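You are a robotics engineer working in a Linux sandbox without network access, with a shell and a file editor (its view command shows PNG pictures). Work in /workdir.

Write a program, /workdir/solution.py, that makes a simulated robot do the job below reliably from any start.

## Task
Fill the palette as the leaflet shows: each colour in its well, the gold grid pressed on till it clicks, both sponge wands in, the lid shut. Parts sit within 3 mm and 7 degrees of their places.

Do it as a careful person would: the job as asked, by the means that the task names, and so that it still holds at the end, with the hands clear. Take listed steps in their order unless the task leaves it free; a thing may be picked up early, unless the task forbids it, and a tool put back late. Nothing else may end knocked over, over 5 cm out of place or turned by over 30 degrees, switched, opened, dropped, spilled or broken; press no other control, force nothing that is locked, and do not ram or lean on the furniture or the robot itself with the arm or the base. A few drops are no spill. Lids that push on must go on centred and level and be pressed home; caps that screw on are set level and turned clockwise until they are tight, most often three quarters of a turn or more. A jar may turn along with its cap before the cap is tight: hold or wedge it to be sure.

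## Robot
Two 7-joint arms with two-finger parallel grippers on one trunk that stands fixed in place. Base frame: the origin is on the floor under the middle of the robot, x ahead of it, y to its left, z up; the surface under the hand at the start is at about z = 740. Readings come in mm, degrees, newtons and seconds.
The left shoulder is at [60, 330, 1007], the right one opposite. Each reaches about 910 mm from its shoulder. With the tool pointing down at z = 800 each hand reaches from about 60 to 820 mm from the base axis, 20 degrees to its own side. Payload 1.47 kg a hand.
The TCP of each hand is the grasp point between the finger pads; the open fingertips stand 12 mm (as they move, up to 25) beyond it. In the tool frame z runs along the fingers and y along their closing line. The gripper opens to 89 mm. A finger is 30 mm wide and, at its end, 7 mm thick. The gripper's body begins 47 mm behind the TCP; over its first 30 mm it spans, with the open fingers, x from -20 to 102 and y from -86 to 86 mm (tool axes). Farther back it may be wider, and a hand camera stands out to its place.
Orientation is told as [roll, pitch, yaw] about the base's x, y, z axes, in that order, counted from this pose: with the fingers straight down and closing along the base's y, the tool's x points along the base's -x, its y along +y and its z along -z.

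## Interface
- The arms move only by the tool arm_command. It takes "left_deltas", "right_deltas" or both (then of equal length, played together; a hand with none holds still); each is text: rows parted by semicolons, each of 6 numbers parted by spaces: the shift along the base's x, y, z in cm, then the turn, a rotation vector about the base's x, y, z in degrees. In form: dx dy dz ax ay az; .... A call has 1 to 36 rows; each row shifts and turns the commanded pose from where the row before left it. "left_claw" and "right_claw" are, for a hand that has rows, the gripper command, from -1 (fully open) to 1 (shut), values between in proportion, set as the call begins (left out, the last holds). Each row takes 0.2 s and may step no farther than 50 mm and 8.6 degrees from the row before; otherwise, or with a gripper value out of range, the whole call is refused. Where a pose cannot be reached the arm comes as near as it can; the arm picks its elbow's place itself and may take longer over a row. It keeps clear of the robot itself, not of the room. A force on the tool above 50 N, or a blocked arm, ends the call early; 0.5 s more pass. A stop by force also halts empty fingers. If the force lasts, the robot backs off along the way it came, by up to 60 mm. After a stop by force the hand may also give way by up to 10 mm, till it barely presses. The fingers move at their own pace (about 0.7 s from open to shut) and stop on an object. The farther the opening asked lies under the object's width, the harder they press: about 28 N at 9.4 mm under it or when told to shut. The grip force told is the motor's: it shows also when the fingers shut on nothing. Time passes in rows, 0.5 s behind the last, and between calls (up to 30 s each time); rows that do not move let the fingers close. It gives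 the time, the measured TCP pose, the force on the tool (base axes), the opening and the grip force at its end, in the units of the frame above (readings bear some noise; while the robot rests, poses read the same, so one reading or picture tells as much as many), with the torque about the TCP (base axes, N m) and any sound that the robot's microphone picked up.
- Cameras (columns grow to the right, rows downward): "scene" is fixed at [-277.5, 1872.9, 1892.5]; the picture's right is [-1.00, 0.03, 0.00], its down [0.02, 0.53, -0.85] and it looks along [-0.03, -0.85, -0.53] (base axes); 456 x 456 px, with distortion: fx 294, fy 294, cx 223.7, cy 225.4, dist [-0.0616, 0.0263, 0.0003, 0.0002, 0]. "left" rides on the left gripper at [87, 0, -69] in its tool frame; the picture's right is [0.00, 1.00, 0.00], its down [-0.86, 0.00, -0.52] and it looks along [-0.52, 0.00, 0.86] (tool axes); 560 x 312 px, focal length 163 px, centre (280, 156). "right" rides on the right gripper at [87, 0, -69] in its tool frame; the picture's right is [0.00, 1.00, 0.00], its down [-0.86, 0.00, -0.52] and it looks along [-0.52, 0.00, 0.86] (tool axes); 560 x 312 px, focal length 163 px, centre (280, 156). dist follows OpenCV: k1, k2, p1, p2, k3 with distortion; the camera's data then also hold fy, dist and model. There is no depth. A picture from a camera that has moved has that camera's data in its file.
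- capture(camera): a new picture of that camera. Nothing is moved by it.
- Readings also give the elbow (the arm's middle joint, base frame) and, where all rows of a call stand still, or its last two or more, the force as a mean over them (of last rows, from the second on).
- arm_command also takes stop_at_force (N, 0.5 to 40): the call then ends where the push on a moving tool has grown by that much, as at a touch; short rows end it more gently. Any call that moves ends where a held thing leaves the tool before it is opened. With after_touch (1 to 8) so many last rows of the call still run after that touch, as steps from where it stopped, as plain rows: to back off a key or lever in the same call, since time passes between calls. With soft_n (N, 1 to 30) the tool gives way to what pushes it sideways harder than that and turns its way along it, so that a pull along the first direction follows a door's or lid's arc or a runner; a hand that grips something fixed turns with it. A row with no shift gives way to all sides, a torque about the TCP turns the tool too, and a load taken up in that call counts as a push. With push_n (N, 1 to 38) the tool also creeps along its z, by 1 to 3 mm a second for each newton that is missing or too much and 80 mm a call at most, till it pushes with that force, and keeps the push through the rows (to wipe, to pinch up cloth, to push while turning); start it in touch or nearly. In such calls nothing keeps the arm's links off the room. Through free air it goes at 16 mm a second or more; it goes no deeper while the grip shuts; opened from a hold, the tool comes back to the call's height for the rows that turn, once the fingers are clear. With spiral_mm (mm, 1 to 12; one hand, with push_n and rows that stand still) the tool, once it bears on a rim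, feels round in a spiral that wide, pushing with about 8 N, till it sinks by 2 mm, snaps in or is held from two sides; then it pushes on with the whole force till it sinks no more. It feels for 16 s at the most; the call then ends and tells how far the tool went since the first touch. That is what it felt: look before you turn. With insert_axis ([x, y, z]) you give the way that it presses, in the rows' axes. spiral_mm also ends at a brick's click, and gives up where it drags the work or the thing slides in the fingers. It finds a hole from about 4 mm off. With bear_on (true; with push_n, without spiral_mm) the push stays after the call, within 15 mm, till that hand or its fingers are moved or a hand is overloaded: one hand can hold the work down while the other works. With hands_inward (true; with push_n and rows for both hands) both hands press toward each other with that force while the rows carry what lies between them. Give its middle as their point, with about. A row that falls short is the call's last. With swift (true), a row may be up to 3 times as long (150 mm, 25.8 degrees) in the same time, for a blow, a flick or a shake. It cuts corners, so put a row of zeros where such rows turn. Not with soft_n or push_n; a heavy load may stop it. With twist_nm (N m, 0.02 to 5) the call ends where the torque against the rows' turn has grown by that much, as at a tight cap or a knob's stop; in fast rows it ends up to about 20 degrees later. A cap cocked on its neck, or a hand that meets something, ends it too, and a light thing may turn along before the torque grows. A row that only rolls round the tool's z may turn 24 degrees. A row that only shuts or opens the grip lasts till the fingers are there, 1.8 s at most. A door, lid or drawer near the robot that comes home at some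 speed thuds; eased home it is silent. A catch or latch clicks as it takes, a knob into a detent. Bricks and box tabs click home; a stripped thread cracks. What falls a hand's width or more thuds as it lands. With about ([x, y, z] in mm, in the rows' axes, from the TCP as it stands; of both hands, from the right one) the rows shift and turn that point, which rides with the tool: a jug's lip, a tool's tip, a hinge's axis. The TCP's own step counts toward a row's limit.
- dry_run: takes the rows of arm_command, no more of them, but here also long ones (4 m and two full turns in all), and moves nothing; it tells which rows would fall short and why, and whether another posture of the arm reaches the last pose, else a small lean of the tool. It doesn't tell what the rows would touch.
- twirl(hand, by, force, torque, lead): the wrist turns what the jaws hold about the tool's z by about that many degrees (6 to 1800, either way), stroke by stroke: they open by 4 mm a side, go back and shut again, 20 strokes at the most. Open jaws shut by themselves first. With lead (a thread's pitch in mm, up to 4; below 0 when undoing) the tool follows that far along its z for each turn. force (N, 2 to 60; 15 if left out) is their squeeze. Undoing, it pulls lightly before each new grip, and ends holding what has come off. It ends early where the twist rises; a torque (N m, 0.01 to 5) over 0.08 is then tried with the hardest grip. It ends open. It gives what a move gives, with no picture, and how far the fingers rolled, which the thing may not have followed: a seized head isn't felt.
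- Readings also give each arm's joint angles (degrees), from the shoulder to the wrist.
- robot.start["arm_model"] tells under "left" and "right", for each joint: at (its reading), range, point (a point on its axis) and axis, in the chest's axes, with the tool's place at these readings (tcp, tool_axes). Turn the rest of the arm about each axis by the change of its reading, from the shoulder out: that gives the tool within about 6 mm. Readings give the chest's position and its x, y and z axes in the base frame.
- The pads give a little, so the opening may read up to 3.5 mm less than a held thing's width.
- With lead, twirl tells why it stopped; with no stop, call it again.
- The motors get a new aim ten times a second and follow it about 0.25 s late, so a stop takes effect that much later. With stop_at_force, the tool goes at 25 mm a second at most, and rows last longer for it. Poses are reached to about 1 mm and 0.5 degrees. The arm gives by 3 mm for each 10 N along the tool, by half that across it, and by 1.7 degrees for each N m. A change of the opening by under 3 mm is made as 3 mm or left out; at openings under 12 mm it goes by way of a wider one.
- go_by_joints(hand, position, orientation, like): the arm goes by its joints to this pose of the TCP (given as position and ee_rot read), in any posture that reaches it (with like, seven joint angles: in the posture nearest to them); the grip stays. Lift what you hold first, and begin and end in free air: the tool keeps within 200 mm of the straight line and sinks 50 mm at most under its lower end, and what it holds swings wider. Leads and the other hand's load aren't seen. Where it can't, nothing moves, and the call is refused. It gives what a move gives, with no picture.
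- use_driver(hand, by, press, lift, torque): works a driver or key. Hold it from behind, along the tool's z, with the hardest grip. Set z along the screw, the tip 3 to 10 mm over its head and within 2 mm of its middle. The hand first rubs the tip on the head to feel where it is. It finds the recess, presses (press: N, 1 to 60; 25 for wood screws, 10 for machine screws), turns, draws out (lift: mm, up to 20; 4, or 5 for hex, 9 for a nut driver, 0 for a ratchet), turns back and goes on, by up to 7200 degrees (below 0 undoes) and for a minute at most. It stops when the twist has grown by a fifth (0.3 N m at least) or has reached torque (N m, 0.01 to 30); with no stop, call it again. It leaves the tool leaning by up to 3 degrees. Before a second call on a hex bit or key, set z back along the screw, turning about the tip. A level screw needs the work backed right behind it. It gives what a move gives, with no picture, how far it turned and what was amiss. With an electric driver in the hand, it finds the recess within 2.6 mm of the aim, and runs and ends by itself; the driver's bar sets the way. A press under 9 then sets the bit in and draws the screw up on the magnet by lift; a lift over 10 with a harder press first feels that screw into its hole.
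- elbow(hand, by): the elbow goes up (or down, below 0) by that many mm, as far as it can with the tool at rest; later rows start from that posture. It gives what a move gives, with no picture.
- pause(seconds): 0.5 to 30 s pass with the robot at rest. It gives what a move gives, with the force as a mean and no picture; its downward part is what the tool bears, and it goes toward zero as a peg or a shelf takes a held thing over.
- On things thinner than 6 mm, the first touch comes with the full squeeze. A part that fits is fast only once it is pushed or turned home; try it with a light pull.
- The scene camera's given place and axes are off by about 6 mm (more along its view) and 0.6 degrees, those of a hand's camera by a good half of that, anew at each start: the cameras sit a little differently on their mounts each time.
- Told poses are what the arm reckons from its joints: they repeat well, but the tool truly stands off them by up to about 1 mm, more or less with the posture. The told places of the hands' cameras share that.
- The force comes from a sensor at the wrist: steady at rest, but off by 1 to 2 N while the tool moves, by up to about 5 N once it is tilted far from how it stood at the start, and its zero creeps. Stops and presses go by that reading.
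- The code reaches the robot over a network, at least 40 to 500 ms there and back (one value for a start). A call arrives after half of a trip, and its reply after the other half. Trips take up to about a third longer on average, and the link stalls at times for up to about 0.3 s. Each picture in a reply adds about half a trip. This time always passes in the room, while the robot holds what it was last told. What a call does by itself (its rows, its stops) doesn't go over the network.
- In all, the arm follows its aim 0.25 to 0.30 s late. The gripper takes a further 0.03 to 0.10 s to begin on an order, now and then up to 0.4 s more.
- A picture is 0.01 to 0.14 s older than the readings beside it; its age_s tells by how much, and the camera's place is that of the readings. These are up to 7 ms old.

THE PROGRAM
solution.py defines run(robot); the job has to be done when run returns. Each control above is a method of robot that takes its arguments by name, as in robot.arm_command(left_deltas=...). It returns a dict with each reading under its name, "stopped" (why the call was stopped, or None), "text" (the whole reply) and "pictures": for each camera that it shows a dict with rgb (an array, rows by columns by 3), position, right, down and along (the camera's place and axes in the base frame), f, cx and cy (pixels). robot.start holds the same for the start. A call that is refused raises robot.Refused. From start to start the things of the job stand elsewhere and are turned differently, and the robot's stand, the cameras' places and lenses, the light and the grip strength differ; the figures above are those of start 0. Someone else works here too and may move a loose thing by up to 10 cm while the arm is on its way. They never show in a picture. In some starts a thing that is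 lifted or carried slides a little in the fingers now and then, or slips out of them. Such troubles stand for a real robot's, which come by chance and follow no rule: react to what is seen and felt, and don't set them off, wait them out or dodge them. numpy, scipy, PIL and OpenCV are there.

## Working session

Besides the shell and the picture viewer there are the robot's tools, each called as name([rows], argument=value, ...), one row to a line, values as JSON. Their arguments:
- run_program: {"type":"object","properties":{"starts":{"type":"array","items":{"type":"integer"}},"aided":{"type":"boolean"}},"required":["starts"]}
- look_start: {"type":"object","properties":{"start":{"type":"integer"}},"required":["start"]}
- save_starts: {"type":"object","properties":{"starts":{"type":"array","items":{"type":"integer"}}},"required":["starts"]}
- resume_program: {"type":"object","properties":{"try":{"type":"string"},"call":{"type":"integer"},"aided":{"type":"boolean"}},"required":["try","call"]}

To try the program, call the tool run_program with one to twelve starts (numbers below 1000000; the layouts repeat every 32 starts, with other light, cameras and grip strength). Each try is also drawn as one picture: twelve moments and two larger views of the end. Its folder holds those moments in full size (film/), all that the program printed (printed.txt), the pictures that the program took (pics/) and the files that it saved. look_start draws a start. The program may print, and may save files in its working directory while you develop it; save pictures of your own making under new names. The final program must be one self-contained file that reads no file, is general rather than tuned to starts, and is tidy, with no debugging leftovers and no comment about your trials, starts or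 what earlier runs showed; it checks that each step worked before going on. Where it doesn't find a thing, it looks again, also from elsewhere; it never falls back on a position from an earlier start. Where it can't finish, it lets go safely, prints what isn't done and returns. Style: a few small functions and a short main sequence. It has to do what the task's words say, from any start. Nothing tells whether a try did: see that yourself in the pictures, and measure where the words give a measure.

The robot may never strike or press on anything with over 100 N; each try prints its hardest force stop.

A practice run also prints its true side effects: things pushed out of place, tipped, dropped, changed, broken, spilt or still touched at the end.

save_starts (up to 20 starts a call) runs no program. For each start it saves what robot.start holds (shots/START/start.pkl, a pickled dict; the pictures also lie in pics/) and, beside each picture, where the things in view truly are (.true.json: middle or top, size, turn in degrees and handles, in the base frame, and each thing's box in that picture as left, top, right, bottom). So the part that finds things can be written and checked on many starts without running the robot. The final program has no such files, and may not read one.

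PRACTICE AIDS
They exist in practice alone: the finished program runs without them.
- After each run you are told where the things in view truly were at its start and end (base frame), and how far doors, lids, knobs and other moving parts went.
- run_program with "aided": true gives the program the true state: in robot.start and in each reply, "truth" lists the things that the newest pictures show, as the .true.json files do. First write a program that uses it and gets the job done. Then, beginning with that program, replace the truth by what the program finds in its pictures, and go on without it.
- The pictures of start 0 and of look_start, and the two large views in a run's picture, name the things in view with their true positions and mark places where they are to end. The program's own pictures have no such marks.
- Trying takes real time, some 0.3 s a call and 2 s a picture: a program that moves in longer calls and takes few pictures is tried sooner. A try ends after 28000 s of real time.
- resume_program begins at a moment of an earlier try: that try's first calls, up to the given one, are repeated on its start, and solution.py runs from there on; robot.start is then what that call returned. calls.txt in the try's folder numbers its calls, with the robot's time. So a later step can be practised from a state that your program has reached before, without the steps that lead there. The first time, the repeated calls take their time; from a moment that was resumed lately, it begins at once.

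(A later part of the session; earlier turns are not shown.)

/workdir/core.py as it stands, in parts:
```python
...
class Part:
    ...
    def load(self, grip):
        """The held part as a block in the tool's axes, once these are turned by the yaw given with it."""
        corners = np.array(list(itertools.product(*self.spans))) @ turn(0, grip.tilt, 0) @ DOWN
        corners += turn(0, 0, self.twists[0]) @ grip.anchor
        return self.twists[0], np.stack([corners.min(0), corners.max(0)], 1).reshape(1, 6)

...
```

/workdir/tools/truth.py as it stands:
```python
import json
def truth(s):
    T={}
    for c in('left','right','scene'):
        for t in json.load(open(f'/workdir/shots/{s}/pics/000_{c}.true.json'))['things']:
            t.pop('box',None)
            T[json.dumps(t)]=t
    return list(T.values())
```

run_program(starts=[3025,3026,3027,3028,3029,3030,3031], aided=true)

```text
start 3025: the program ran to its end; ended at 1242 s after 519 calls; force stops 0; side effects: none; picture: runs/048_start3025/film.png
truly, at the start (base frame, mm): cream colour pan middle [719.0, -124.0, 744.0], turned 46.0 degrees; yellow colour pan middle [377.0, -175.0, 744.0], turned -126.0 degrees; orange colour pan middle [409.0, -86.0, 744.0], turned -81.0 degrees; pink colour pan middle [520.0, 192.0, 744.0], turned 14.0 degrees; red colour pan middle [628.0, -268.0, 744.0], turned 83.0 degrees; brown colour pan middle [454.0, 100.0, 744.0], turned 23.0 degrees; green colour pan middle [386.0, -401.0, 744.0], turned -95.0 degrees; blue colour pan middle [405.0, 20.0, 744.0], turned 18.0 degrees; purple colour pan middle [754.0, -69.0, 744.0], turned 151.0 degrees; sponge wand middle [497.0, -287.0, 755.0], turned -161.0 degrees; sponge wand middle [539.0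, -273.0, 755.0], turned -161.0 degrees; gold grid middle [598.0, 87.0, 744.0], turned -87.0 degrees; applicator rest middle [517.0, -280.0, 748.0], turned -71.0 degrees; balm stick middle [396.0, 250.0, 771.0], turned -84.0 degrees; cream jar middle [461.0, 250.0, 760.0], turned -84.0 degrees; palette case middle [572.0, -120.0, 754.0], turned -90.0 degrees
truly, at the end (base frame, mm): cream colour pan middle [440.0, -143.0, 744.0], turned 0.0 degrees; orange colour pan middle [623.0, -158.0, 752.0], turned 0.0 degrees; pink colour pan middle [520.0, 192.0, 744.0], turned 14.0 degrees; red colour pan middle [628.0, -268.0, 744.0], turned 83.0 degrees; brown colour pan middle [586.0, -157.0, 752.0], turned -90.0 degrees; blue colour pan middle [548.0, -119.0, 752.0], turned -1.0 degrees; purple colour pan middle [488.0, 0.0, 744.0], turned 180.0 degrees; sponge wand middle [497.0, -287.0, 755.0], turned -161.0 degrees; sponge wand middle [539.0, -273.0, 755.0], turned -161.0 degrees; gold grid middle [598.0, 87.0, 744.0], turned -87.0 degrees; palette lid middle [681.0, -119.0, 839.0], turned to 112.0 degrees (shut 0.0, open 112.0); palette case middle [572.0, -119.0, 754.0], turned -90.0 degrees; applicator rest middle [517.0, -280.0, 748.0], turned -71.0 degrees; leaflet middle [896.0, -147.0, 873.0], turned -92.0 degrees; balm stick middle [396.0, 250.0, 771.0], turned -84.0 degrees; gift tray middle [526.0, 410.0, 758.0], turned -90.0 degrees
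truly, parts that move: palette lid turns from 0 (shut) to 112 (open) degrees: 112 at the start, 81.8 to 112 on the way, 112 at the end
[0] CHOSEN {np.int64(2), np.int64(5), np.int64(7)} 2
[78] MODE hinge sides orange pan [410. -86. 768. -81.]
[91] STAGED orange pan [ 626. -140.  780.  356.] rel 40 -20
[91] staged
[126] the orange pan is not to be found
[159] the orange pan is not to be found
[192] the orange pan is not to be found
[305] MODE hinge sides brown pan [410. -72. 768.  90.]
[319] STAGED brown pan [622. -72. 780.   7.] rel 36 48
[319] staged
[422] MODE faces blue pan [406.  19. 768. 197.]
[433] STAGED blue pan [ 515. -146.  788.  242.] rel -71 -26
[433] staged

start 3026: the program ran to its end; ended at 652 s after 254 calls; force stops 0; side effects: none; picture: runs/048_start3026/film.png
truly, at the start (base frame, mm): cream colour pan middle [521.0, -256.0, 744.0], turned -43.0 degrees; yellow colour pan middle [443.0, -307.0, 744.0], turned 84.0 degrees; orange colour pan middle [458.0, -387.0, 744.0], turned 144.0 degrees; pink colour pan middle [410.0, 120.0, 744.0], turned 15.0 degrees; red colour pan middle [705.0, -71.0, 744.0], turned 14.0 degrees; brown colour pan middle [330.0, -16.0, 744.0], turned 87.0 degrees; green colour pan middle [390.0, -365.0, 744.0], turned 103.0 degrees; blue colour pan middle [345.0, -99.0, 744.0], turned -114.0 degrees; purple colour pan middle [481.0, 78.0, 744.0], turned -160.0 degrees; sponge wand middle [603.0, -314.0, 755.0], turned -157.0 degrees; sponge wand middle [644.0, -296.0, 755.0], turned -157.0 degrees; gold grid middle [613.0, 159.0, 744.0], turned 55.0 degrees; applicator rest middle [623.0, -305.0, 748.0], turned -67.0 degrees; palette lid middle [631.0, -70.0, 839.0], turned to 112.0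 degrees (shut 0.0, open 112.0); palette case middle [522.0, -70.0, 754.0], turned -90.0 degrees; balm stick middle [346.0, 300.0, 771.0], turned -84.0 degrees
truly, at the end (base frame, mm): cream colour pan middle [578.0, -77.0, 755.0], turned -135.0 degrees; yellow colour pan middle [443.0, -307.0, 744.0], turned 84.0 degrees; orange colour pan middle [458.0, -387.0, 744.0], turned 144.0 degrees; pink colour pan middle [410.0, 120.0, 744.0], turned 15.0 degrees; red colour pan middle [510.0, -190.0, 744.0], turned 0.0 degrees; green colour pan middle [390.0, -365.0, 744.0], turned 103.0 degrees; purple colour pan middle [481.0, 78.0, 744.0], turned -160.0 degrees; sponge wand middle [603.0, -314.0, 755.0], turned -157.0 degrees; sponge wand middle [644.0, -296.0, 755.0], turned -157.0 degrees; gold grid middle [613.0, 159.0, 744.0], turned 55.0 degrees; palette lid middle [629.0, -70.0, 840.0], turned to 110.7 degrees (shut 0.0, open 112.0); palette case middle [522.0, -70.0, 754.0], turned -90.0 degrees; balm stick middle [346.0, 300.0, 771.0], turned -84.0 degrees; gift tray middle [476.0, 460.0, 758.0], turned -90.0 degrees; applicator rest middle [623.0, -305.0, 748.0], turned -67.0 degrees; cream jar middle [411.0, 300.0, 760.0], turned -84.0 degrees
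truly, parts that move: palette lid turns from 0 (shut) to 112 (open) degrees: 112 at the start, 80.9 to 112 on the way, 110.7 at the end
[0] CHOSEN {np.int64(0), np.int64(1), np.int64(5)} 0
[80] MODE hinge cream pan [ 407. -215.  768.  -90.]
[93] STAGED cream pan [566. -91. 780. 225.] rel 31 -20
[93] staged
[153] there is no way to grip the cream pan
[164] there is no way to grip the cream pan
[175] there is no way to grip the cream pan
[186] there is no way to grip the cream pan
[197] there is no way to grip the cream pan
[208] there is no way to grip the cream pan
[219] there is no way to grip the cream pan
[230] there is no way to grip the cream pan
[241] there is no way to grip the cream pan
[253] there is no way to grip the cream pan
[253] Not done, as a step failed again and again: the cream pan is not in, the yellow pan is not in, the orange pan is not in, the pink pan is not in, the red pan is not in, the brown pan is not in, the green pan is not in, the blue pan is not in, the purple pan is not in, the gold grid is not in, the inner wand is not in, the outer wand is not in, the lid is not shut.

start 3027: the program ran to its end; ended at 1142 s after 473 calls; force stops 0; side effects: pressed on wallx- with the arm or base; picture: runs/048_start3027/film.png
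truly, at the start (base frame, mm): cream colour pan middle [636.0, -192.0, 744.0], turned -51.0 degrees; yellow colour pan middle [491.0, -218.0, 744.0], turned 81.0 degrees; orange colour pan middle [385.0, -305.0, 744.0], turned 35.0 degrees; pink colour pan middle [357.0, 16.0, 744.0], turned 151.0 degrees; red colour pan middle [363.0, -78.0, 744.0], turned -38.0 degrees; brown colour pan middle [401.0, 146.0, 744.0], turned -167.0 degrees; green colour pan middle [362.0, -247.0, 744.0], turned 89.0 degrees; blue colour pan middle [689.0, 52.0, 744.0], turned 92.0 degrees; purple colour pan middle [411.0, 200.0, 744.0], turned -163.0 degrees; sponge wand middle [590.0, -272.0, 755.0], turned 154.0 degrees; sponge wand middle [630.0, -291.0, 755.0], turned 154.0 degrees; gold grid middle [621.0, 169.0, 744.0], turned 32.0 degrees; applicator rest middle [610.0, -281.0, 748.0], turned -116.0 degrees; palette lid middle [631.0, -70.0, 839.0], turned to 112.0 degrees (shut 0.0, open 112.0); palette case middle [522.0, -70.0, 754.0], turned -90.0 degrees; balm stick middle [346.0, 300.0, 771.0], turned -84.0 degrees
truly, at the end (base frame, mm): cream colour pan middle [575.0, -32.0, 752.0], turned 180.0 degrees; yellow colour pan middle [491.0, -218.0, 744.0], turned 81.0 degrees; orange colour pan middle [574.0, -109.0, 752.0], turned 90.0 degrees; brown colour pan middle [536.0, -108.0, 752.0], turned 179.0 degrees; blue colour pan middle [689.0, 52.0, 744.0], turned 92.0 degrees; purple colour pan middle [499.0, -107.0, 752.0], turned 0.0 degrees; sponge wand middle [590.0, -272.0, 755.0], turned 154.0 degrees; sponge wand middle [630.0, -291.0, 755.0], turned 154.0 degrees; gold grid middle [621.0, 169.0, 744.0], turned 32.0 degrees; palette lid middle [632.0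, -70.0, 839.0], turned to 112.0 degrees (shut 0.0, open 112.0); palette case middle [523.0, -70.0, 754.0], turned -90.0 degrees; applicator rest middle [610.0, -281.0, 748.0], turned -116.0 degrees; balm stick middle [346.0, 300.0, 771.0], turned -84.0 degrees; leaflet middle [810.0, -206.0, 873.0], turned -99.0 degrees; gift tray middle [476.0, 460.0, 758.0], turned -90.0 degrees; cream jar middle [411.0, 300.0, 760.0], turned -84.0 degrees
truly, parts that move: palette lid turns from 0 (shut) to 112 (open) degrees: 112 at the start, 112 to 112 on the way, 112 at the end
[0] CHOSEN {np.int64(8), np.int64(0), np.int64(5)} 2
[56] MODE faces cream pan [ 361. -166.  768.  -90.]
[69] STAGED cream pan [511. -98. 780.  57.] rel -25 -28
[69] staged
[216] MODE hinge brown pan [360.  98. 768.  -0.]
[228] STAGED brown pan [576. -61. 780.  67.] rel 40 9
[228] staged
[303] the brown pan is not where it was
[369] MODE faces purple pan [336.  97. 768.  -0.]
[380] STAGED purple pan [471. -34. 788. 177.] rel -65 37
[380] staged

start 3028: the program ran to its end; ended at 1069 s after 413 calls; force stops 0; side effects: none; picture: runs/048_start3028/film.png
truly, at the start (base frame, mm): cream colour pan middle [550.0, 175.0, 744.0], turned -145.0 degrees; yellow colour pan middle [402.0, -163.0, 744.0], turned -160.0 degrees; orange colour pan middle [444.0, 106.0, 744.0], turned -26.0 degrees; pink colour pan middle [565.0, 66.0, 744.0], turned 157.0 degrees; red colour pan middle [403.0, -258.0, 744.0], turned -56.0 degrees; brown colour pan middle [668.0, 199.0, 744.0], turned -88.0 degrees; green colour pan middle [774.0, -112.0, 744.0], turned -175.0 degrees; blue colour pan middle [589.0, -253.0, 744.0], turned 83.0 degrees; purple colour pan middle [394.0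, -11.0, 744.0], turned 74.0 degrees; sponge wand middle [657.0, -337.0, 755.0], turned 146.0 degrees; sponge wand middle [694.0, -362.0, 755.0], turned 146.0 degrees; gold grid middle [688.0, 73.0, 744.0], turned 85.0 degrees; balm stick middle [396.0, 250.0, 771.0], turned -84.0 degrees; cream jar middle [461.0, 250.0, 760.0], turned -84.0 degrees; serum bottle middle [526.0, 250.0, 778.0], turned -84.0 degrees; soap carton middle [596.0, 250.0, 765.0], turned -84.0 degrees
truly, at the end (base frame, mm): cream colour pan middle [625.0, -81.0, 752.0], turned 0.0 degrees; yellow colour pan middle [625.0, -120.0, 752.0], turned 0.0 degrees; orange colour pan middle [444.0, 106.0, 744.0], turned -26.0 degrees; pink colour pan middle [565.0, 66.0, 744.0], turned 157.0 degrees; brown colour pan middle [668.0, 199.0, 744.0], turned -88.0 degrees; green colour pan middle [585.0, -2.0, 744.0], turned 90.0 degrees; blue colour pan middle [589.0, -253.0, 744.0], turned 83.0 degrees; purple colour pan middle [549.0, -158.0, 752.0], turned 0.0 degrees; sponge wand middle [657.0, -337.0, 755.0], turned 146.0 degrees; sponge wand middle [694.0, -362.0, 755.0], turned 146.0 degrees; gold grid middle [688.0, 73.0, 744.0], turned 85.0 degrees; palette lid middle [682.0, -119.0, 839.0], turned to 112.0 degrees (shut 0.0, open 112.0); palette case middle [573.0, -119.0, 754.0], turned -90.0 degrees; applicator rest middle [675.0, -349.0, 748.0], turned -124.0 degrees; leaflet middle [919.0, -121.0, 873.0], turned -91.0 degrees; balm stick middle [396.0, 250.0, 771.0], turned -84.0 degrees
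truly, parts that move: palette lid turns from 0 (shut) to 112 (open) degrees: 112 at the start, 81 to 112 on the way, 112 at the end
[0] CHOSEN {np.int64(8), np.int64(0), np.int64(1)} 0
[80] MODE hinge cream pan [ 483. -312.  768.  -90.]
[91] STAGED cream pan [ 616. -104.  780.   47.] rel 29 15
[91] staged
[193] MODE hinge yellow pan [ 402. -163.  768.  -70.]
[205] STAGED yellow pan [ 619. -157.  780.   75.] rel 33 -38
[205] staged
[312] MODE sides purple pan [394. -10. 768. 434.]
[321] the left hand was stopped in row 13 (left hand): the held thing left the tool

start 3029: the program ran to its end; ended at 1074 s after 462 calls; force stops 0; side effects: none; picture: runs/048_start3029/film.png
truly, at the start (base frame, mm): cream colour pan middle [342.0, -16.0, 744.0], turned -98.0 degrees; yellow colour pan middle [441.0, -221.0, 744.0], turned 10.0 degrees; orange colour pan middle [711.0, -120.0, 744.0], turned -4.0 degrees; pink colour pan middle [363.0, -86.0, 744.0], turned 99.0 degrees; red colour pan middle [413.0, -346.0, 744.0], turned -153.0 degrees; brown colour pan middle [680.0, 46.0, 744.0], turned -43.0 degrees; green colour pan middle [367.0, -296.0, 744.0], turned -5.0 degrees; blue colour pan middle [526.0, -251.0, 744.0], turned 0.0 degrees; purple colour pan middle [657.0, -83.0, 744.0], turned 20.0 degrees; sponge wand middle [593.0, -264.0, 755.0], turned -162.0 degrees; sponge wand middle [635.0, -250.0, 755.0], turned -162.0 degrees; gold grid middle [669.0, 177.0, 744.0], turned 91.0 degrees; palette lid middle [631.0, -70.0, 839.0], turned to 112.0 degrees (shut 0.0, open 112.0); palette case middle [522.0, -70.0, 754.0], turned -90.0 degrees; applicator rest middle [613.0, -257.0, 748.0], turned -72.0 degrees; serum bottle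 middle [476.0, 300.0, 778.0], turned -84.0 degrees
truly, at the end (base frame, mm): yellow colour pan middle [574.0, -69.0, 752.0], turned -180.0 degrees; orange colour pan middle [574.0, -108.0, 752.0], turned 90.0 degrees; red colour pan middle [413.0, -346.0, 744.0], turned -153.0 degrees; brown colour pan middle [536.0, -108.0, 752.0], turned 0.0 degrees; blue colour pan middle [526.0, -251.0, 744.0], turned 0.0 degrees; purple colour pan middle [508.0, 50.0, 744.0], turned -180.0 degrees; sponge wand middle [593.0, -264.0, 755.0], turned -162.0 degrees; sponge wand middle [635.0, -250.0, 755.0], turned -162.0 degrees; gold grid middle [669.0, 177.0, 744.0], turned 91.0 degrees; palette lid middle [631.0, -69.0, 839.0], turned to 112.0 degrees (shut 0.0, open 112.0); palette case middle [523.0, -70.0, 754.0], turned -90.0 degrees; applicator rest middle [613.0, -257.0, 748.0], turned -72.0 degrees; balm stick middle [346.0, 300.0, 771.0], turned -84.0 degrees; gift tray middle [476.0, 460.0, 758.0], turned -90.0 degrees; cream jar middle [411.0, 300.0, 760.0], turned -84.0 degrees; leaflet middle [851.0, -114.0, 873.0], turned -91.0 degrees
truly, parts that move: palette lid turns from 0 (shut) to 112 (open) degrees: 112 at the start, 80.8 to 112 on the way, 112 at the end
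[0] CHOSEN {np.int64(1), np.int64(2), np.int64(5)} 2
[50] the purple pan is not where it was
[94] MODE hinge yellow pan [ 440. -222.  768.  -80.]
[105] STAGED yellow pan [572. -77. 780.  71.] rel 37 -7
[105] staged
[151] the yellow pan is not to be found
[215] the fingers missed the yellow pan
[234] the left hand was stopped in row 3 (left hand): the held thing left the tool
[308] MODE sides orange pan [ 359. -165.  768.  -90.]
[321] STAGED orange pan [457. -19. 788. 356.] rel -78 50
[321] staged
[427] the right hand was stopped in row 5 (right hand): the arm was blocked (forearm on something outside)

start 3030: the program ran to its end; ended at 957 s after 387 calls; force stops 0; side effects: none; picture: runs/048_start3030/film.png
truly, at the start (base frame, mm): cream colour pan middle [413.0, -315.0, 744.0], turned 46.0 degrees; yellow colour pan middle [542.0, -348.0, 744.0], turned 134.0 degrees; orange colour pan middle [689.0, -299.0, 744.0], turned -53.0 degrees; pink colour pan middle [463.0, 114.0, 744.0], turned 15.0 degrees; red colour pan middle [379.0, -246.0, 744.0], turned 74.0 degrees; brown colour pan middle [312.0, 233.0, 744.0], turned -128.0 degrees; green colour pan middle [359.0, 79.0, 744.0], turned 168.0 degrees; blue colour pan middle [445.0, 65.0, 744.0], turned 87.0 degrees; purple colour pan middle [558.0, 216.0, 744.0], turned -124.0 degrees; sponge wand middle [642.0, -186.0, 755.0], turned 156.0 degrees; sponge wand middle [682.0, -204.0, 755.0], turned 156.0 degrees; gold grid middle [599.0, 98.0, 744.0], turned 95.0 degrees; palette lid middle [631.0, -70.0, 839.0], turned to 112.0 degrees (shut 0.0, open 112.0); palette case middle [522.0, -70.0, 754.0], turned -90.0 degrees; balm stick middle [346.0, 300.0, 771.0], turned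 -84.0 degrees; applicator rest middle [661.0, -194.0, 748.0], turned -114.0 degrees
truly, at the end (base frame, mm): cream colour pan middle [574.0, -31.0, 752.0], turned 90.0 degrees; yellow colour pan middle [575.0, -69.0, 752.0], turned 180.0 degrees; orange colour pan middle [578.0, -94.0, 757.0], turned -39.0 degrees; pink colour pan middle [463.0, 114.0, 744.0], turned 15.0 degrees; red colour pan middle [412.0, -309.0, 744.0], turned 68.0 degrees; blue colour pan middle [445.0, 65.0, 744.0], turned 87.0 degrees; purple colour pan middle [558.0, 216.0, 744.0], turned -124.0 degrees; sponge wand middle [642.0, -186.0, 755.0], turned 156.0 degrees; sponge wand middle [682.0, -204.0, 755.0], turned 156.0 degrees; gold grid middle [599.0, 98.0, 744.0], turned 95.0 degrees; palette lid middle [632.0, -69.0, 839.0], turned to 112.0 degrees (shut 0.0, open 112.0); palette case middle [523.0, -69.0, 754.0], turned -90.0 degrees; applicator rest middle [661.0, -194.0, 748.0], turned -114.0 degrees; balm stick middle [346.0, 300.0, 771.0], turned -84.0 degrees; gift tray middle [476.0, 460.0, 758.0], turned -90.0 degrees; leaflet middle [844.0, -131.0, 873.0], turned -85.0 degrees
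truly, parts that move: palette lid turns from 0 (shut) to 112 (open) degrees: 112 at the start, 112 to 112 on the way, 112 at the end
[0] CHOSEN {np.int64(1), np.int64(2), np.int64(7)} 0
[76] MODE bench yellow pan [ 456. -262.  768.  -90.]
[76] staged
[204] MODE hinge orange pan [ 504. -214.  768.  -90.]
[218] STAGED orange pan [ 567. -100.  780.  229.] rel 31 -30
[218] staged
[275] there is no way to grip the orange pan
[286] there is no way to grip the orange pan
[297] there is no way to grip the orange pan
[308] there is no way to grip the orange pan
[319] there is no way to grip the orange pan
[330] there is no way to grip the orange pan
[342] there is no way to grip the orange pan
[353] there is no way to grip the orange pan
[364] there is no way to grip the orange pan
[375] there is no way to grip the orange pan
[386] Not done, as a step failed again and again: the orange pan is not in, the pink pan is not in, the red pan is not in, the brown pan is not in, the green pan is not in, the blue pan is not in, the purple pan is not in, the gold grid is not in, the inner wand is not in, the outer wand is not in, the lid is not shut.

start 3031: the program ran to its end; ended at 1399 s after 617 calls; force stops 0; side effects: none; picture: runs/048_start3031/film.png
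truly, at the start (base frame, mm): cream colour pan middle [425.0, 76.0, 744.0], turned 49.0 degrees; yellow colour pan middle [439.0, -21.0, 744.0], turned -113.0 degrees; orange colour pan middle [408.0, -246.0, 744.0], turned -61.0 degrees; pink colour pan middle [543.0, -243.0, 744.0], turned -62.0 degrees; red colour pan middle [580.0, -300.0, 744.0], turned 18.0 degrees; brown colour pan middle [713.0, -6.0, 744.0], turned -2.0 degrees; green colour pan middle [777.0, -256.0, 744.0], turned -135.0 degrees; blue colour pan middle [488.0, -80.0, 744.0], turned -46.0 degrees; purple colour pan middle [461.0, -181.0, 744.0], turned 57.0 degrees; sponge wand middle [663.0, -331.0, 755.0], turned -175.0 degrees; sponge wand middle [707.0, -327.0, 755.0], turned -175.0 degrees; gold grid middle [576.0, 70.0, 744.0], turned 87.0 degrees; balm stick middle [446.0, 250.0, 771.0], turned -84.0 degrees; cream jar middle [511.0, 250.0, 760.0], turned -84.0 degrees; serum bottle middle [576.0, 250.0, 778.0], turned -84.0 degrees; soap carton middle [646.0, 250.0, 765.0], turned -84.0 degrees
truly, at the end (base frame, mm): cream colour pan middle [675.0, -82.0, 752.0], turned 0.0 degrees; orange colour pan middle [675.0, -159.0, 752.0], turned 0.0 degrees; pink colour pan middle [543.0, -243.0, 744.0], turned -62.0 degrees; red colour pan middle [675.0, -121.0, 752.0], turned 0.0 degrees; brown colour pan middle [713.0, -6.0, 744.0], turned -2.0 degrees; green colour pan middle [777.0, -256.0, 744.0], turned -135.0 degrees; blue colour pan middle [488.0, -80.0, 744.0], turned -46.0 degrees; sponge wand middle [663.0, -331.0, 755.0], turned -175.0 degrees; sponge wand middle [707.0, -327.0, 755.0], turned -175.0 degrees; gold grid middle [576.0, 70.0, 744.0], turned 87.0 degrees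; palette lid middle [732.0, -120.0, 839.0], turned to 112.0 degrees (shut 0.0, open 112.0); palette case middle [623.0, -120.0, 754.0], turned -90.0 degrees; leaflet middle [915.0, -123.0, 873.0], turned -88.0 degrees; applicator rest middle [684.0, -329.0, 748.0], turned -85.0 degrees; balm stick middle [446.0, 250.0, 771.0], turned -84.0 degrees; gift tray middle [576.0, 410.0, 758.0], turned -90.0 degrees
truly, parts that move: palette lid turns from 0 (shut) to 112 (open) degrees: 112 at the start, 112 to 112 on the way, 112 at the end
[0] CHOSEN {np.int64(0), np.int64(2), np.int64(4)} 2
[40] MODE sides cream pan [425.  76. 768. -41.]
[52] STAGED cream pan [ 589. -134.  780.  301.] rel -47 -14
[52] staged
[156] MODE sides orange pan [ 408. -247.  768.  -62.]
[170] STAGED orange pan [ 579. -158.  780.    9.] rel -57 -39
[170] staged
[212] the right hand was stopped in row 3 (right hand): the held thing left the tool
[329] MODE hinge red pan [ 461. -265.  768.  -90.]
[342] STAGED red pan [ 682. -118.  780.  276.] rel 45 2
[342] staged
[404] the right hand was stopped in row 3 (right hand): the held thing left the tool
[424] the fingers missed the red pan
[442] the fingers missed the red pan
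[460] the fingers missed the red pan
[480] the fingers missed the red pan
[506] there is no way to grip the red pan
[527] the fingers missed the red pan
[551] there is no way to grip the red pan
[569] the fingers missed the red pan
[590] the fingers missed the red pan
[616] Not done, as a step failed again and again: the yellow pan is not in, the pink pan is not in, the red pan is not in, the brown pan is not in, the green pan is not in, the blue pan is not in, the purple pan is not in, the gold grid is not in, the inner wand is not in, the outer wand is not in, the lid is not shut.
```

```bash
cd /workdir && cp candidate_v8.py solution.py; echo ==3031; sed -n '/STAGED red/,$p' runs/048_start3031/trace.txt | grep -v "capture\|claw=-1.0" | cut -c1-150 | sed -n 8,90p; echo ==3029; grep -B14 -A8 "PRINT the right hand was stopped in row 5" runs/048_start3029/trace.txt | grep -v capture| cut -c1-190
```

```text
==3031
354 arm r 12  809.0 [340.8,-379.9,1019.0] [-0.1,0.1,-90.3] F[-0.2,0.1,-0.1] w 88.8   | J[-4,-39,-5,142,-3,77,-96]
363 arm l 14  828.0 [339.4,481.4,1019.7] [0.1,0.1,108.3] F[0.0,-0.3,-0.3] w 88.8   | J[-20,-32,-6,137,-3,75,-97]
368 go_ r 1  838.3 [677.7,-220.7,960.1] [-0.1,-0.1,-179.9] F[0.0,-0.1,0.1] w 88.8   | J[10,32,0,74,0,74,10]
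# < look_for None red pan@[680.3, -117.7, 778.5, 275.0] upright cpu 25.0
# > tip_over . right red pan@[680.3, -117.7, 778.5, 275.0] 275.00 0.12
386 arm r 5 claw=1.0 890.1 [683.1,-149.4,828.9] [-0.1,0.3,0.2] F[0.1,0.0,0.1] w 0.0   | J[2,45,20,77,-17,61,-155]
387 arm r 23 saf=3.0 895.4 [683.6,-148.9,794.3] [-0.1,0.3,0.1] F[0.1,0.0,0.4] w 0.0   | J[2,48,20,78,-18,57,-154]
388 arm r 18 saf=4.0 899.6 [679.7,-114.8,794.8] [-0.1,0.2,0.1] F[0.0,-0.2,0.2] w 0.0   | J[6,50,20,75,-18,59,-152]
389 arm r 4  901.0 [679.5,-114.5,828.6] [-0.1,0.2,0.1] F[0.0,-0.2,-0.1] w 0.0   | J[5,47,21,74,-17,62,-152]
# < tip_over None  cpu 0.0
# > look_for . red pan@None
# < look_for None red pan@[677.3, -104.7, 762.0, 12.0] askew cpu 6.5
# > take . red pan@[677.3, -104.7, 762.0, 12.0]
399 arm r 5 claw=0.15 932.0 [677.3,-105.3,815.9] [-0.1,0.0,0.0] F[0.3,0.2,0.2] w 37.7   | J[4,49,24,74,-20,61,-150]
400 arm r 3  933.2 [676.6,-104.4,796.4] [-0.1,0.0,-0.1] F[0.2,0.2,0.1] w 37.7   | J[4,50,23,75,-21,59,-149]
401 arm r 12 saf=4.0 936.2 [677.4,-104.4,780.0] [0.0,0.0,-0.1] F[-0.2,0.1,1.2] w 37.7   | J[5,52,23,75,-21,58,-149]
402 arm r 2  937.2 [677.3,-104.4,780.0] [0.0,0.0,-0.1] F[0.4,0.2,1.4] w 37.7   | J[5,52,23,75,-21,57,-149]
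403 arm r 3 claw=0.55 939.2 [676.9,-103.6,781.8] [0.1,-0.1,0.0] F[-0.5,0.4,3.4] w 28.1   | J[5,51,23,75,-21,57,-149]
404 arm r 4  940.3 [676.8,-105.5,805.4] [0.1,0.0,0.0] F[0.1,0.1,-0.1] w 20.9 STOP 3 (right hand): the held thing left the tool; the commanded pose   |
# PRINT the right hand was stopped in row 3 (right hand): the held thing left the tool
# > recover .
405 arm r 3 claw=0.55 941.5 [676.7,-105.4,805.5] [0.1,0.0,0.0] F[0.1,0.1,0.1] w 20.9   | J[4,49,24,75,-20,60,-149]
406 arm r 3 claw=0.28 942.9 [676.7,-105.4,805.5] [0.1,0.0,0.0] F[0.1,0.1,0.0] w 31.7   | J[4,49,24,75,-20,60,-149]
407 arm r 3  944.2 [676.5,-105.4,825.2] [0.1,-0.1,0.0] F[0.1,0.2,0.0] w 31.7   | J[4,48,24,74,-20,62,-150]
# < recover None  cpu 0.0
# > look_for . red pan@None
# < look_for None red pan@[675.8, -112.5, 758.0, 0.0] askew cpu 7.2
# > take . red pan@[675.8, -112.5, 758.0, 0.0]
417 arm r 5 claw=0.15 974.2 [676.1,-112.4,811.6] [-0.1,0.1,-0.1] F[0.1,0.3,0.2] w 38.4   | J[3,49,25,76,-21,60,-149]
418 arm r 3  975.5 [675.7,-112.7,792.4] [-0.2,0.1,-0.1] F[0.1,0.5,0.5] w 38.4   | J[3,50,24,76,-22,58,-149]
419 arm r 12 saf=4.0 978.6 [676.2,-112.1,780.4] [-0.1,0.1,-0.1] F[-0.1,0.0,1.2] w 38.4 STOP 12 (right hand): the force on the tool changed by as much 
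420 arm r 1  979.4 [676.3,-112.1,780.3] [-0.1,0.1,-0.1] F[-0.3,-0.1,2.6] w 38.4   | J[4,51,23,76,-21,57,-149]
421 arm r 2  980.4 [675.3,-112.8,780.4] [-0.1,0.1,-0.1] F[0.2,0.5,1.1] w 38.4   | J[4,51,23,77,-21,57,-149]
422 arm r 2  981.5 [676.4,-113.1,781.3] [0.4,-0.4,-0.1] F[0.2,0.6,0.4] w 38.4   | J[3,50,23,78,-21,56,-149]
423 arm r 2  982.5 [675.1,-112.1,780.1] [-0.1,0.1,0.4] F[0.0,0.3,0.4] w 38.4   | J[4,51,23,77,-21,57,-150]
424 arm r 3 claw=0.55 983.9 [675.4,-111.8,781.9] [0.0,0.0,0.5] F[-0.4,0.9,2.9] w 19.7   | J[4,51,23,77,-21,57,-150]
# PRINT the fingers missed the red pan
# > recover .
425 arm r 3 claw=0.28 985.4 [675.2,-111.9,780.9] [0.0,0.0,0.5] F[0.0,0.0,0.8] w 31.7   | J[4,51,23,77,-21,57,-150]
426 arm r 4  986.8 [675.3,-112.2,814.8] [0.0,0.0,0.5] F[0.0,0.3,0.4] w 31.7   | J[3,48,24,76,-20,60,-150]
# < recover None  cpu 0.0
# > look_for . red pan@None
# < look_for None red pan@[675.8, -118.5, 758.0, 0.0] askew cpu 7.2
# > take . red pan@[675.8, -118.5, 758.0, 0.0]
436 arm r 27 claw=0.15 1021.5 [659.2,-118.9,815.8] [-0.1,25.0,179.9] F[-0.1,0.2,0.4] w 37.9   | J[35,32,-15,111,-6,15,29]
437 arm r 3  1022.7 [668.1,-118.7,796.3] [-0.1,25.0,180.0] F[0.1,0.1,0.5] w 37.9   | J[34,35,-14,109,-5,14,28]
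438 arm r 13 saf=4.0 1025.8 [673.2,-118.1,784.3] [-0.2,25.0,179.9] F[0.4,0.2,1.6] w 38.4 STOP 13 (right hand): the force on the tool changed by as muc
439 arm r 1  1026.7 [673.2,-118.1,784.2] [-0.2,25.0,179.9] F[-0.1,0.1,3.0] w 38.4   | J[33,38,-14,107,-5,13,28]
440 arm r 2  1027.7 [673.8,-119.1,784.1] [-0.2,24.9,180.0] F[-0.4,0.5,1.4] w 38.4   | J[33,38,-14,107,-5,13,28]
441 arm r 2  1028.7 [674.9,-118.3,784.9] [0.4,25.4,-179.8] F[0.2,0.0,0.4] w 37.9   | J[34,38,-15,107,-6,13,29]
442 arm r 3 claw=0.55 1030.4 [674.7,-118.4,785.0] [0.4,25.4,-179.8] F[-0.2,0.2,1.2] w 19.9   | J[34,38,-15,107,-6,13,29]
# PRINT the fingers missed the red pan
# > recover .
443 arm r 3 claw=0.28 1031.8 [674.7,-118.4,785.0] [0.4,25.4,-179.8] F[0.1,-0.1,0.6] w 31.9   | J[34,38,-15,107,-6,13,29]
444 arm r 4  1033.2 [659.9,-117.8,815.4] [0.4,25.4,-179.8] F[0.0,0.0,0.4] w 31.9   | J[36,32,-16,111,-6,15,30]
# < recover None  cpu 0.0
# > look_for . red pan@None
# < look_for None red pan@[675.8, -121.5, 758.0, 0.0] askew cpu 6.6
# > take . red pan@[675.8, -121.5, 758.0, 0.0]
453 arm r 8 claw=0.15 1057.4 [659.3,-120.5,815.0] [-0.1,-25.2,0.2] F[-0.3,0.0,0.2] w 38.4   | J[10,32,10,109,-40,20,-128]
454 arm r 3  1058.7 [667.7,-121.4,796.5] [-0.1,-25.2,0.1] F[-0.2,0.2,0.5] w 38.4   | J[12,35,8,107,-39,18,-128]
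455 arm r 13 saf=4.0 1061.9 [673.5,-120.5,784.1] [-0.1,-25.2,0.1] F[-0.1,0.1,0.8] w 38.4 STOP 13 (right hand): the force on the tool changed by as muc
456 arm r 1  1062.7 [672.6,-120.5,784.1] [-0.1,-25.2,0.2] F[-0.8,0.3,3.2] w 38.4   | J[12,37,7,105,-40,18,-127]
457 arm r 2  1063.7 [674.1,-122.2,784.0] [-0.2,-24.7,-0.3] F[-0.3,0.2,1.1] w 38.4   | J[12,37,8,105,-39,18,-128]
458 arm r 2  1064.8 [674.0,-121.1,785.3] [0.4,-25.2,-0.1] F[0.0,0.1,0.5] w 38.4   | J[11,37,7,105,-40,17,-128]
459 arm r 2  1065.8 [675.1,-121.7,784.3] [-0.2,-25.2,0.2] F[0.0,0.1,0.4] w 38.4   | J[12,37,7,105,-40,18,-128]
460 arm r 3 claw=0.55 1067.2 [675.0,-121.5,785.1] [-0.1,-25.0,0.2] F[0.8,0.9,2.0] w 20.4   | J[11,37,8,105,-40,18,-128]
# PRINT the fingers missed the red pan
# > recover .
461 arm r 3 claw=0.28 1068.7 [674.8,-121.7,784.1] [-0.2,-25.0,0.2] F[-0.1,0.2,1.5] w 32.4   | J[12,37,7,105,-40,18,-128]
462 arm r 4  1070.1 [660.6,-121.9,814.9] [-0.1,-25.0,0.2] F[0.0,0.1,0.6] w 32.4   | J[10,32,10,109,-38,20,-129]
# < recover None  cpu 0.0
# > look_for . red pan@None
# < look_for None red pan@[675.8, -120.5, 758.0, 0.0] askew cpu 7.1
# > take . red pan@[675.8, -120.5, 758.0, 0.0]
472 arm r 12  1101.6 [340.3,-379.7,1020.1] [0.0,0.2,-90.4] F[0.3,0.5,0.3] w 88.8   | J[-15,-39,4,142,3,77,-102]
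473 arm l 17 claw=0.15 1105.8 [657.6,-120.5,815.2] [0.1,25.2,179.9] F[0.7,-0.2,-0.3] w 37.9   | J[28,56,20,68,-46,46,66]
474 arm l 3  1107.1 [667.4,-120.6,796.1] [0.0,25.2,179.9] F[0.8,-0.2,-0.3] w 37.9   | J[29,59,19,64,-46,46,65]
475 arm l 13 saf=4.0 1110.3 [672.5,-120.9,784.2] [0.1,25.2,179.9] F[1.3,0.0,0.6] w 37.9 STOP 13 (left hand): the force on the tool changed by as much 
476 arm l 1  1111.2 [672.5,-121.1,784.1] [0.2,25.2,179.9] F[0.3,0.6,2.7] w 37.9   | J[29,61,19,62,-46,45,64]
477 arm l 2  1112.2 [674.0,-120.0,784.3] [0.1,24.6,-179.6] F[0.5,-0.4,-0.1] w 37.9   | J[29,62,19,61,-45,46,64]
478 arm l 2  1113.2 [675.2,-119.8,784.4] [0.1,25.2,179.9] F[0.7,0.0,0.0] w 37.9   | J[29,62,19,61,-45,45,64]
479 arm l 2  1114.3 [674.3,-121.0,785.0] [-0.4,25.2,179.7] F[0.9,-0.2,-0.3] w 37.9   | J[29,62,19,61,-45,46,64]
==3029
419 arm r 13  995.4 [328.2,73.5,799.4] [0.3,60.1,-179.8] F[-0.7,-0.2,0.0] w 28.1   | J[67,23,10,132,-90,61,151]
420 arm r 35 saf=3.0 1002.7 [388.9,73.7,765.7] [0.2,60.1,-179.9] F[-0.3,-0.1,0.5] w 28.1 STOP 34 (right hand): the force on the tool changed by as much as was   | J[62,31,6,127,-99,57,153]
421 arm r 1  1003.5 [388.5,74.0,765.6] [0.2,60.2,-180.0] F[-1.5,-1.4,4.8] w 28.1   | J[62,31,6,127,-99,57,153]
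# > release right G([-5.4, 0.0, 25.6],180,60,0.0) [406.7, 73.0, 748.0, 0.0]
422 arm r 3 claw=0.28 1005.4 [388.4,74.0,765.7] [0.2,60.1,-179.9] F[-0.6,0.1,0.0] w 31.8   | J[62,31,6,127,-99,57,153]
423 arm r 7  1007.4 [329.1,73.5,797.8] [0.2,60.1,-179.9] F[-0.5,-0.1,-0.1] w 31.8   | J[66,23,11,132,-90,61,151]
# < release None  cpu 0.0
# < set_down None  cpu 0.1
# < lay_aside None  cpu 0.5
# > take . brown pan@[406.7, 73.0, 748.0, 0.0]
424 go_ r 1  1009.0 [328.3,73.2,797.8] [0.3,60.0,-179.8] F[-0.6,0.0,-0.3] w 31.8   | J[40,29,39,132,-96,73,150]
425 arm r 8  1011.3 [334.1,-67.4,876.0] [25.1,31.5,-138.0] F[-0.3,0.1,0.1] w 31.8   | J[26,-20,28,160,-60,25,71]
426 go_ r 1  1012.2 [334.1,-67.2,876.0] [25.1,31.5,-138.0] F[-0.4,0.1,0.0] w 31.8   | J[26,-20,28,160,-60,25,72]
427 arm r 5  1014.5 [333.8,-117.4,900.6] [24.8,20.8,-128.3] F[-0.3,0.1,0.1] w 31.8 STOP 5 (right hand): the arm was blocked (forearm on something outside  | J[35,-33,12,166,-36,28,29]
# PRINT the right hand was stopped in row 5 (right hand): the arm was blocked (forearm on something outside)
# > recover .
428 arm r 3 claw=0.2 1015.8 [333.8,-117.4,900.7] [24.8,20.8,-128.3] F[-0.3,0.0,0.0] w 35.9   | J[35,-33,12,166,-37,28,29]
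429 arm r 2  1016.8 [333.7,-117.4,902.1] [24.8,20.8,-128.2] F[-0.3,-0.1,0.0] w 35.9   | J[35,-33,12,166,-36,28,28]
# < recover None  cpu 0.0
# > look_for . brown pan@None
430 go_ r 1  1018.4 [333.4,-117.7,902.0] [24.8,20.5,-128.3] F[-0.5,0.1,0.2] w 35.9   | J[13,-40,40,168,0,24,4]
431 arm r 5 claw=-1.0 1020.0 [347.7,-80.5,890.1] [10.3,24.0,-156.1] F[0.1,0.4,0.0] w 88.8   | J[2,-30,49,159,5,25,25]
432 go_ r 1  1021.5 [347.3,-80.7,890.0] [10.4,24.1,-156.0] F[-0.3,0.2,0.3] w 88.8   | J[22,-23,26,158,-22,26,44]
```

```bash
cd /workdir && cat > tools/t75.py <<'E'
from dv import *
run=sys.argv[1]; L=load(f'/workdir/runs/{run}/log.pkl')
rows=[(n,h,r[h+'_elbow'],r[h+'_position'],r[h+'_ee_rot'],[round(j) for j in r[h+'_joint angles']]) for n,(k,a,r) in enumerate(L) for h in('left','right') if h+'_elbow' in r and (h+'_deltas' in a or a.get('hand')==h)]
rows.sort(key=lambda r:r[2][0])
for r in rows[:8]: print(*r)
E
python tools/t75.py 048_start3027; python tools/t75.py 048_start3029 | head -4;  python tools/t75.py 048_start3028 | head -4
```

```text
352 right [-174.1, -327.0, 1191.1] [304.5, -147.5, 925.7] [21.9, 13.5, -120.3] [8, -59, 44, 168, 29, 44, -33]
353 right [-144.9, -379.1, 1217.1] [308.0, -160.6, 938.8] [22.3, 13.3, -123.1] [20, -54, 28, 168, 6, 44, -17]
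354 right [-130.2, -336.9, 1235.9] [292.8, -85.5, 894.2] [24.7, 24.5, -131.8] [15, -45, 53, 168, 10, 26, 12]
80 right [-89.0, -327.0, 1264.9] [339.4, -330.1, 1019.7] [0.1, -0.3, -80.1] [-1, -40, 1, 143, 0, 77, -100]
90 right [-87.9, -330.9, 1265.2] [339.4, -329.9, 1019.7] [0.1, -0.3, -80.0] [0, -40, 0, 143, 0, 77, -100]
250 right [-87.8, -327.9, 1265.1] [339.9, -331.1, 1019.0] [0.1, -0.1, -80.0] [-1, -40, 0, 143, 0, 77, -100]
4 right [-87.1, -320.3, 1265.0] [340.2, -329.4, 1020.5] [0.1, -0.3, -79.8] [-3, -40, 3, 142, 2, 77, -102]
14 right [-87.0, -330.0, 1266.3] [340.3, -329.5, 1020.5] [0.1, -0.3, -79.9] [0, -40, 0, 142, 0, 77, -100]
430 right [-100.1, -332.9, 1257.7] [333.4, -117.7, 902.0] [24.8, 20.5, -128.3] [13, -40, 40, 168, 0, 24, 4]
118 right [-88.1, -327.0, 1265.0] [339.1, -329.8, 1019.3] [0.1, 0.0, -79.7] [-1, -40, 1, 143, 0, 77, -101]
128 right [-88.1, -328.1, 1264.8] [339.3, -330.0, 1019.2] [0.0, 0.0, -79.7] [-1, -40, 1, 143, 0, 77, -101]
162 right [-88.0, -323.0, 1265.0] [339.3, -330.7, 1019.8] [0.1, -0.1, -80.1] [-2, -40, 2, 142, 1, 77, -101]
12 right [-88.2, -358.0, 1264.0] [339.0, -377.8, 1019.3] [0.0, 0.0, -89.4] [6, -40, -12, 142, -8, 78, -92]
342 right [-87.9, -357.8, 1264.0] [338.9, -380.6, 1018.8] [0.1, 0.2, -90.3] [6, -40, -13, 142, -8, 78, -91]
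113 right [-87.0, -358.0, 1264.0] [339.6, -378.8, 1020.0] [0.0, 0.2, -90.1] [6, -40, -12, 142, -8, 78, -91]
297 left [-85.9, 432.8, 1245.0] [338.1, 480.5, 1021.3] [0.0, 0.3, 107.9] [25, -44, -39, 136, -26, 82, -74]
```

```bash
cd /workdir && ls && ls src tools && cmp solution.py candidate_v8.py && echo same_as_v8; wc -l src/*.py; ls runs | tail -5
```

```text
__pycache__
candidate_v6.py
candidate_v7.py
candidate_v8.py
core.py
core_v1.py
dev.py
fallback_v2.py
fallback_v5.py
pics
runs
shots
solution.py
src
src_v1
src_v2
src_v3
src_v4
src_v5
src_v6
src_v7
src_v8
start0
tools
view
src:
p1_base.py
p2_find.py
p3_move.py
p4_parts.py
p5_bench.py
p6_steps.py

tools:
__pycache__
bright.json
cal0.py
crop.py
dazsol.py
devsol.py
drops.py
dv.py
edgesol.py
exp.py
geo.py
gridlog.py
jt.py
lay.py
lf.py
m1.py
mont.py
mounts.pkl
offl.py
plan0.py
plan1.py
rec.py
rimsol.py
score.py
show.py
spy.py
stage.py
stagesol.py
sub.py
t1.py
t10.py
t11.py
t12.py
t13.py
t14.py
t15.py
t16.py
t17.py
t18.py
t2.py
t20.py
t21.py
t22.py
t23.py
t24.py
t25.py
t26.py
t27.py
t28.py
t29.py
t3.py
t30.py
t31.py
t32.py
t33.py
t34.py
t35.py
t36.py
t4.py
t40.py
t41.py
t42.py
t43.py
t44.py
t45.py
t5.py
t50.py
t51.py
t52.py
t53.py
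t54.py
t55.py
t56.py
t57.py
t58.py
t59.py
t6.py
t60.py
t61.py
t62.py
t63.py
t64.py
t65.py
t66.py
t67.py
t68.py
t69.py
t7.py
t70.py
t71.py
t72.py
t73.py
t74.py
t75.py
t8.py
t9.py
tr.sh
tru.py
truth.py
up2.py
wandsol.py
same_as_v8
  166 src/p1_base.py
  363 src/p2_find.py
  262 src/p3_move.py
  181 src/p4_parts.py
  239 src/p5_bench.py
  464 src/p6_steps.py
 1675 total
048_start3027
048_start3028
048_start3029
048_start3030
048_start3031
```

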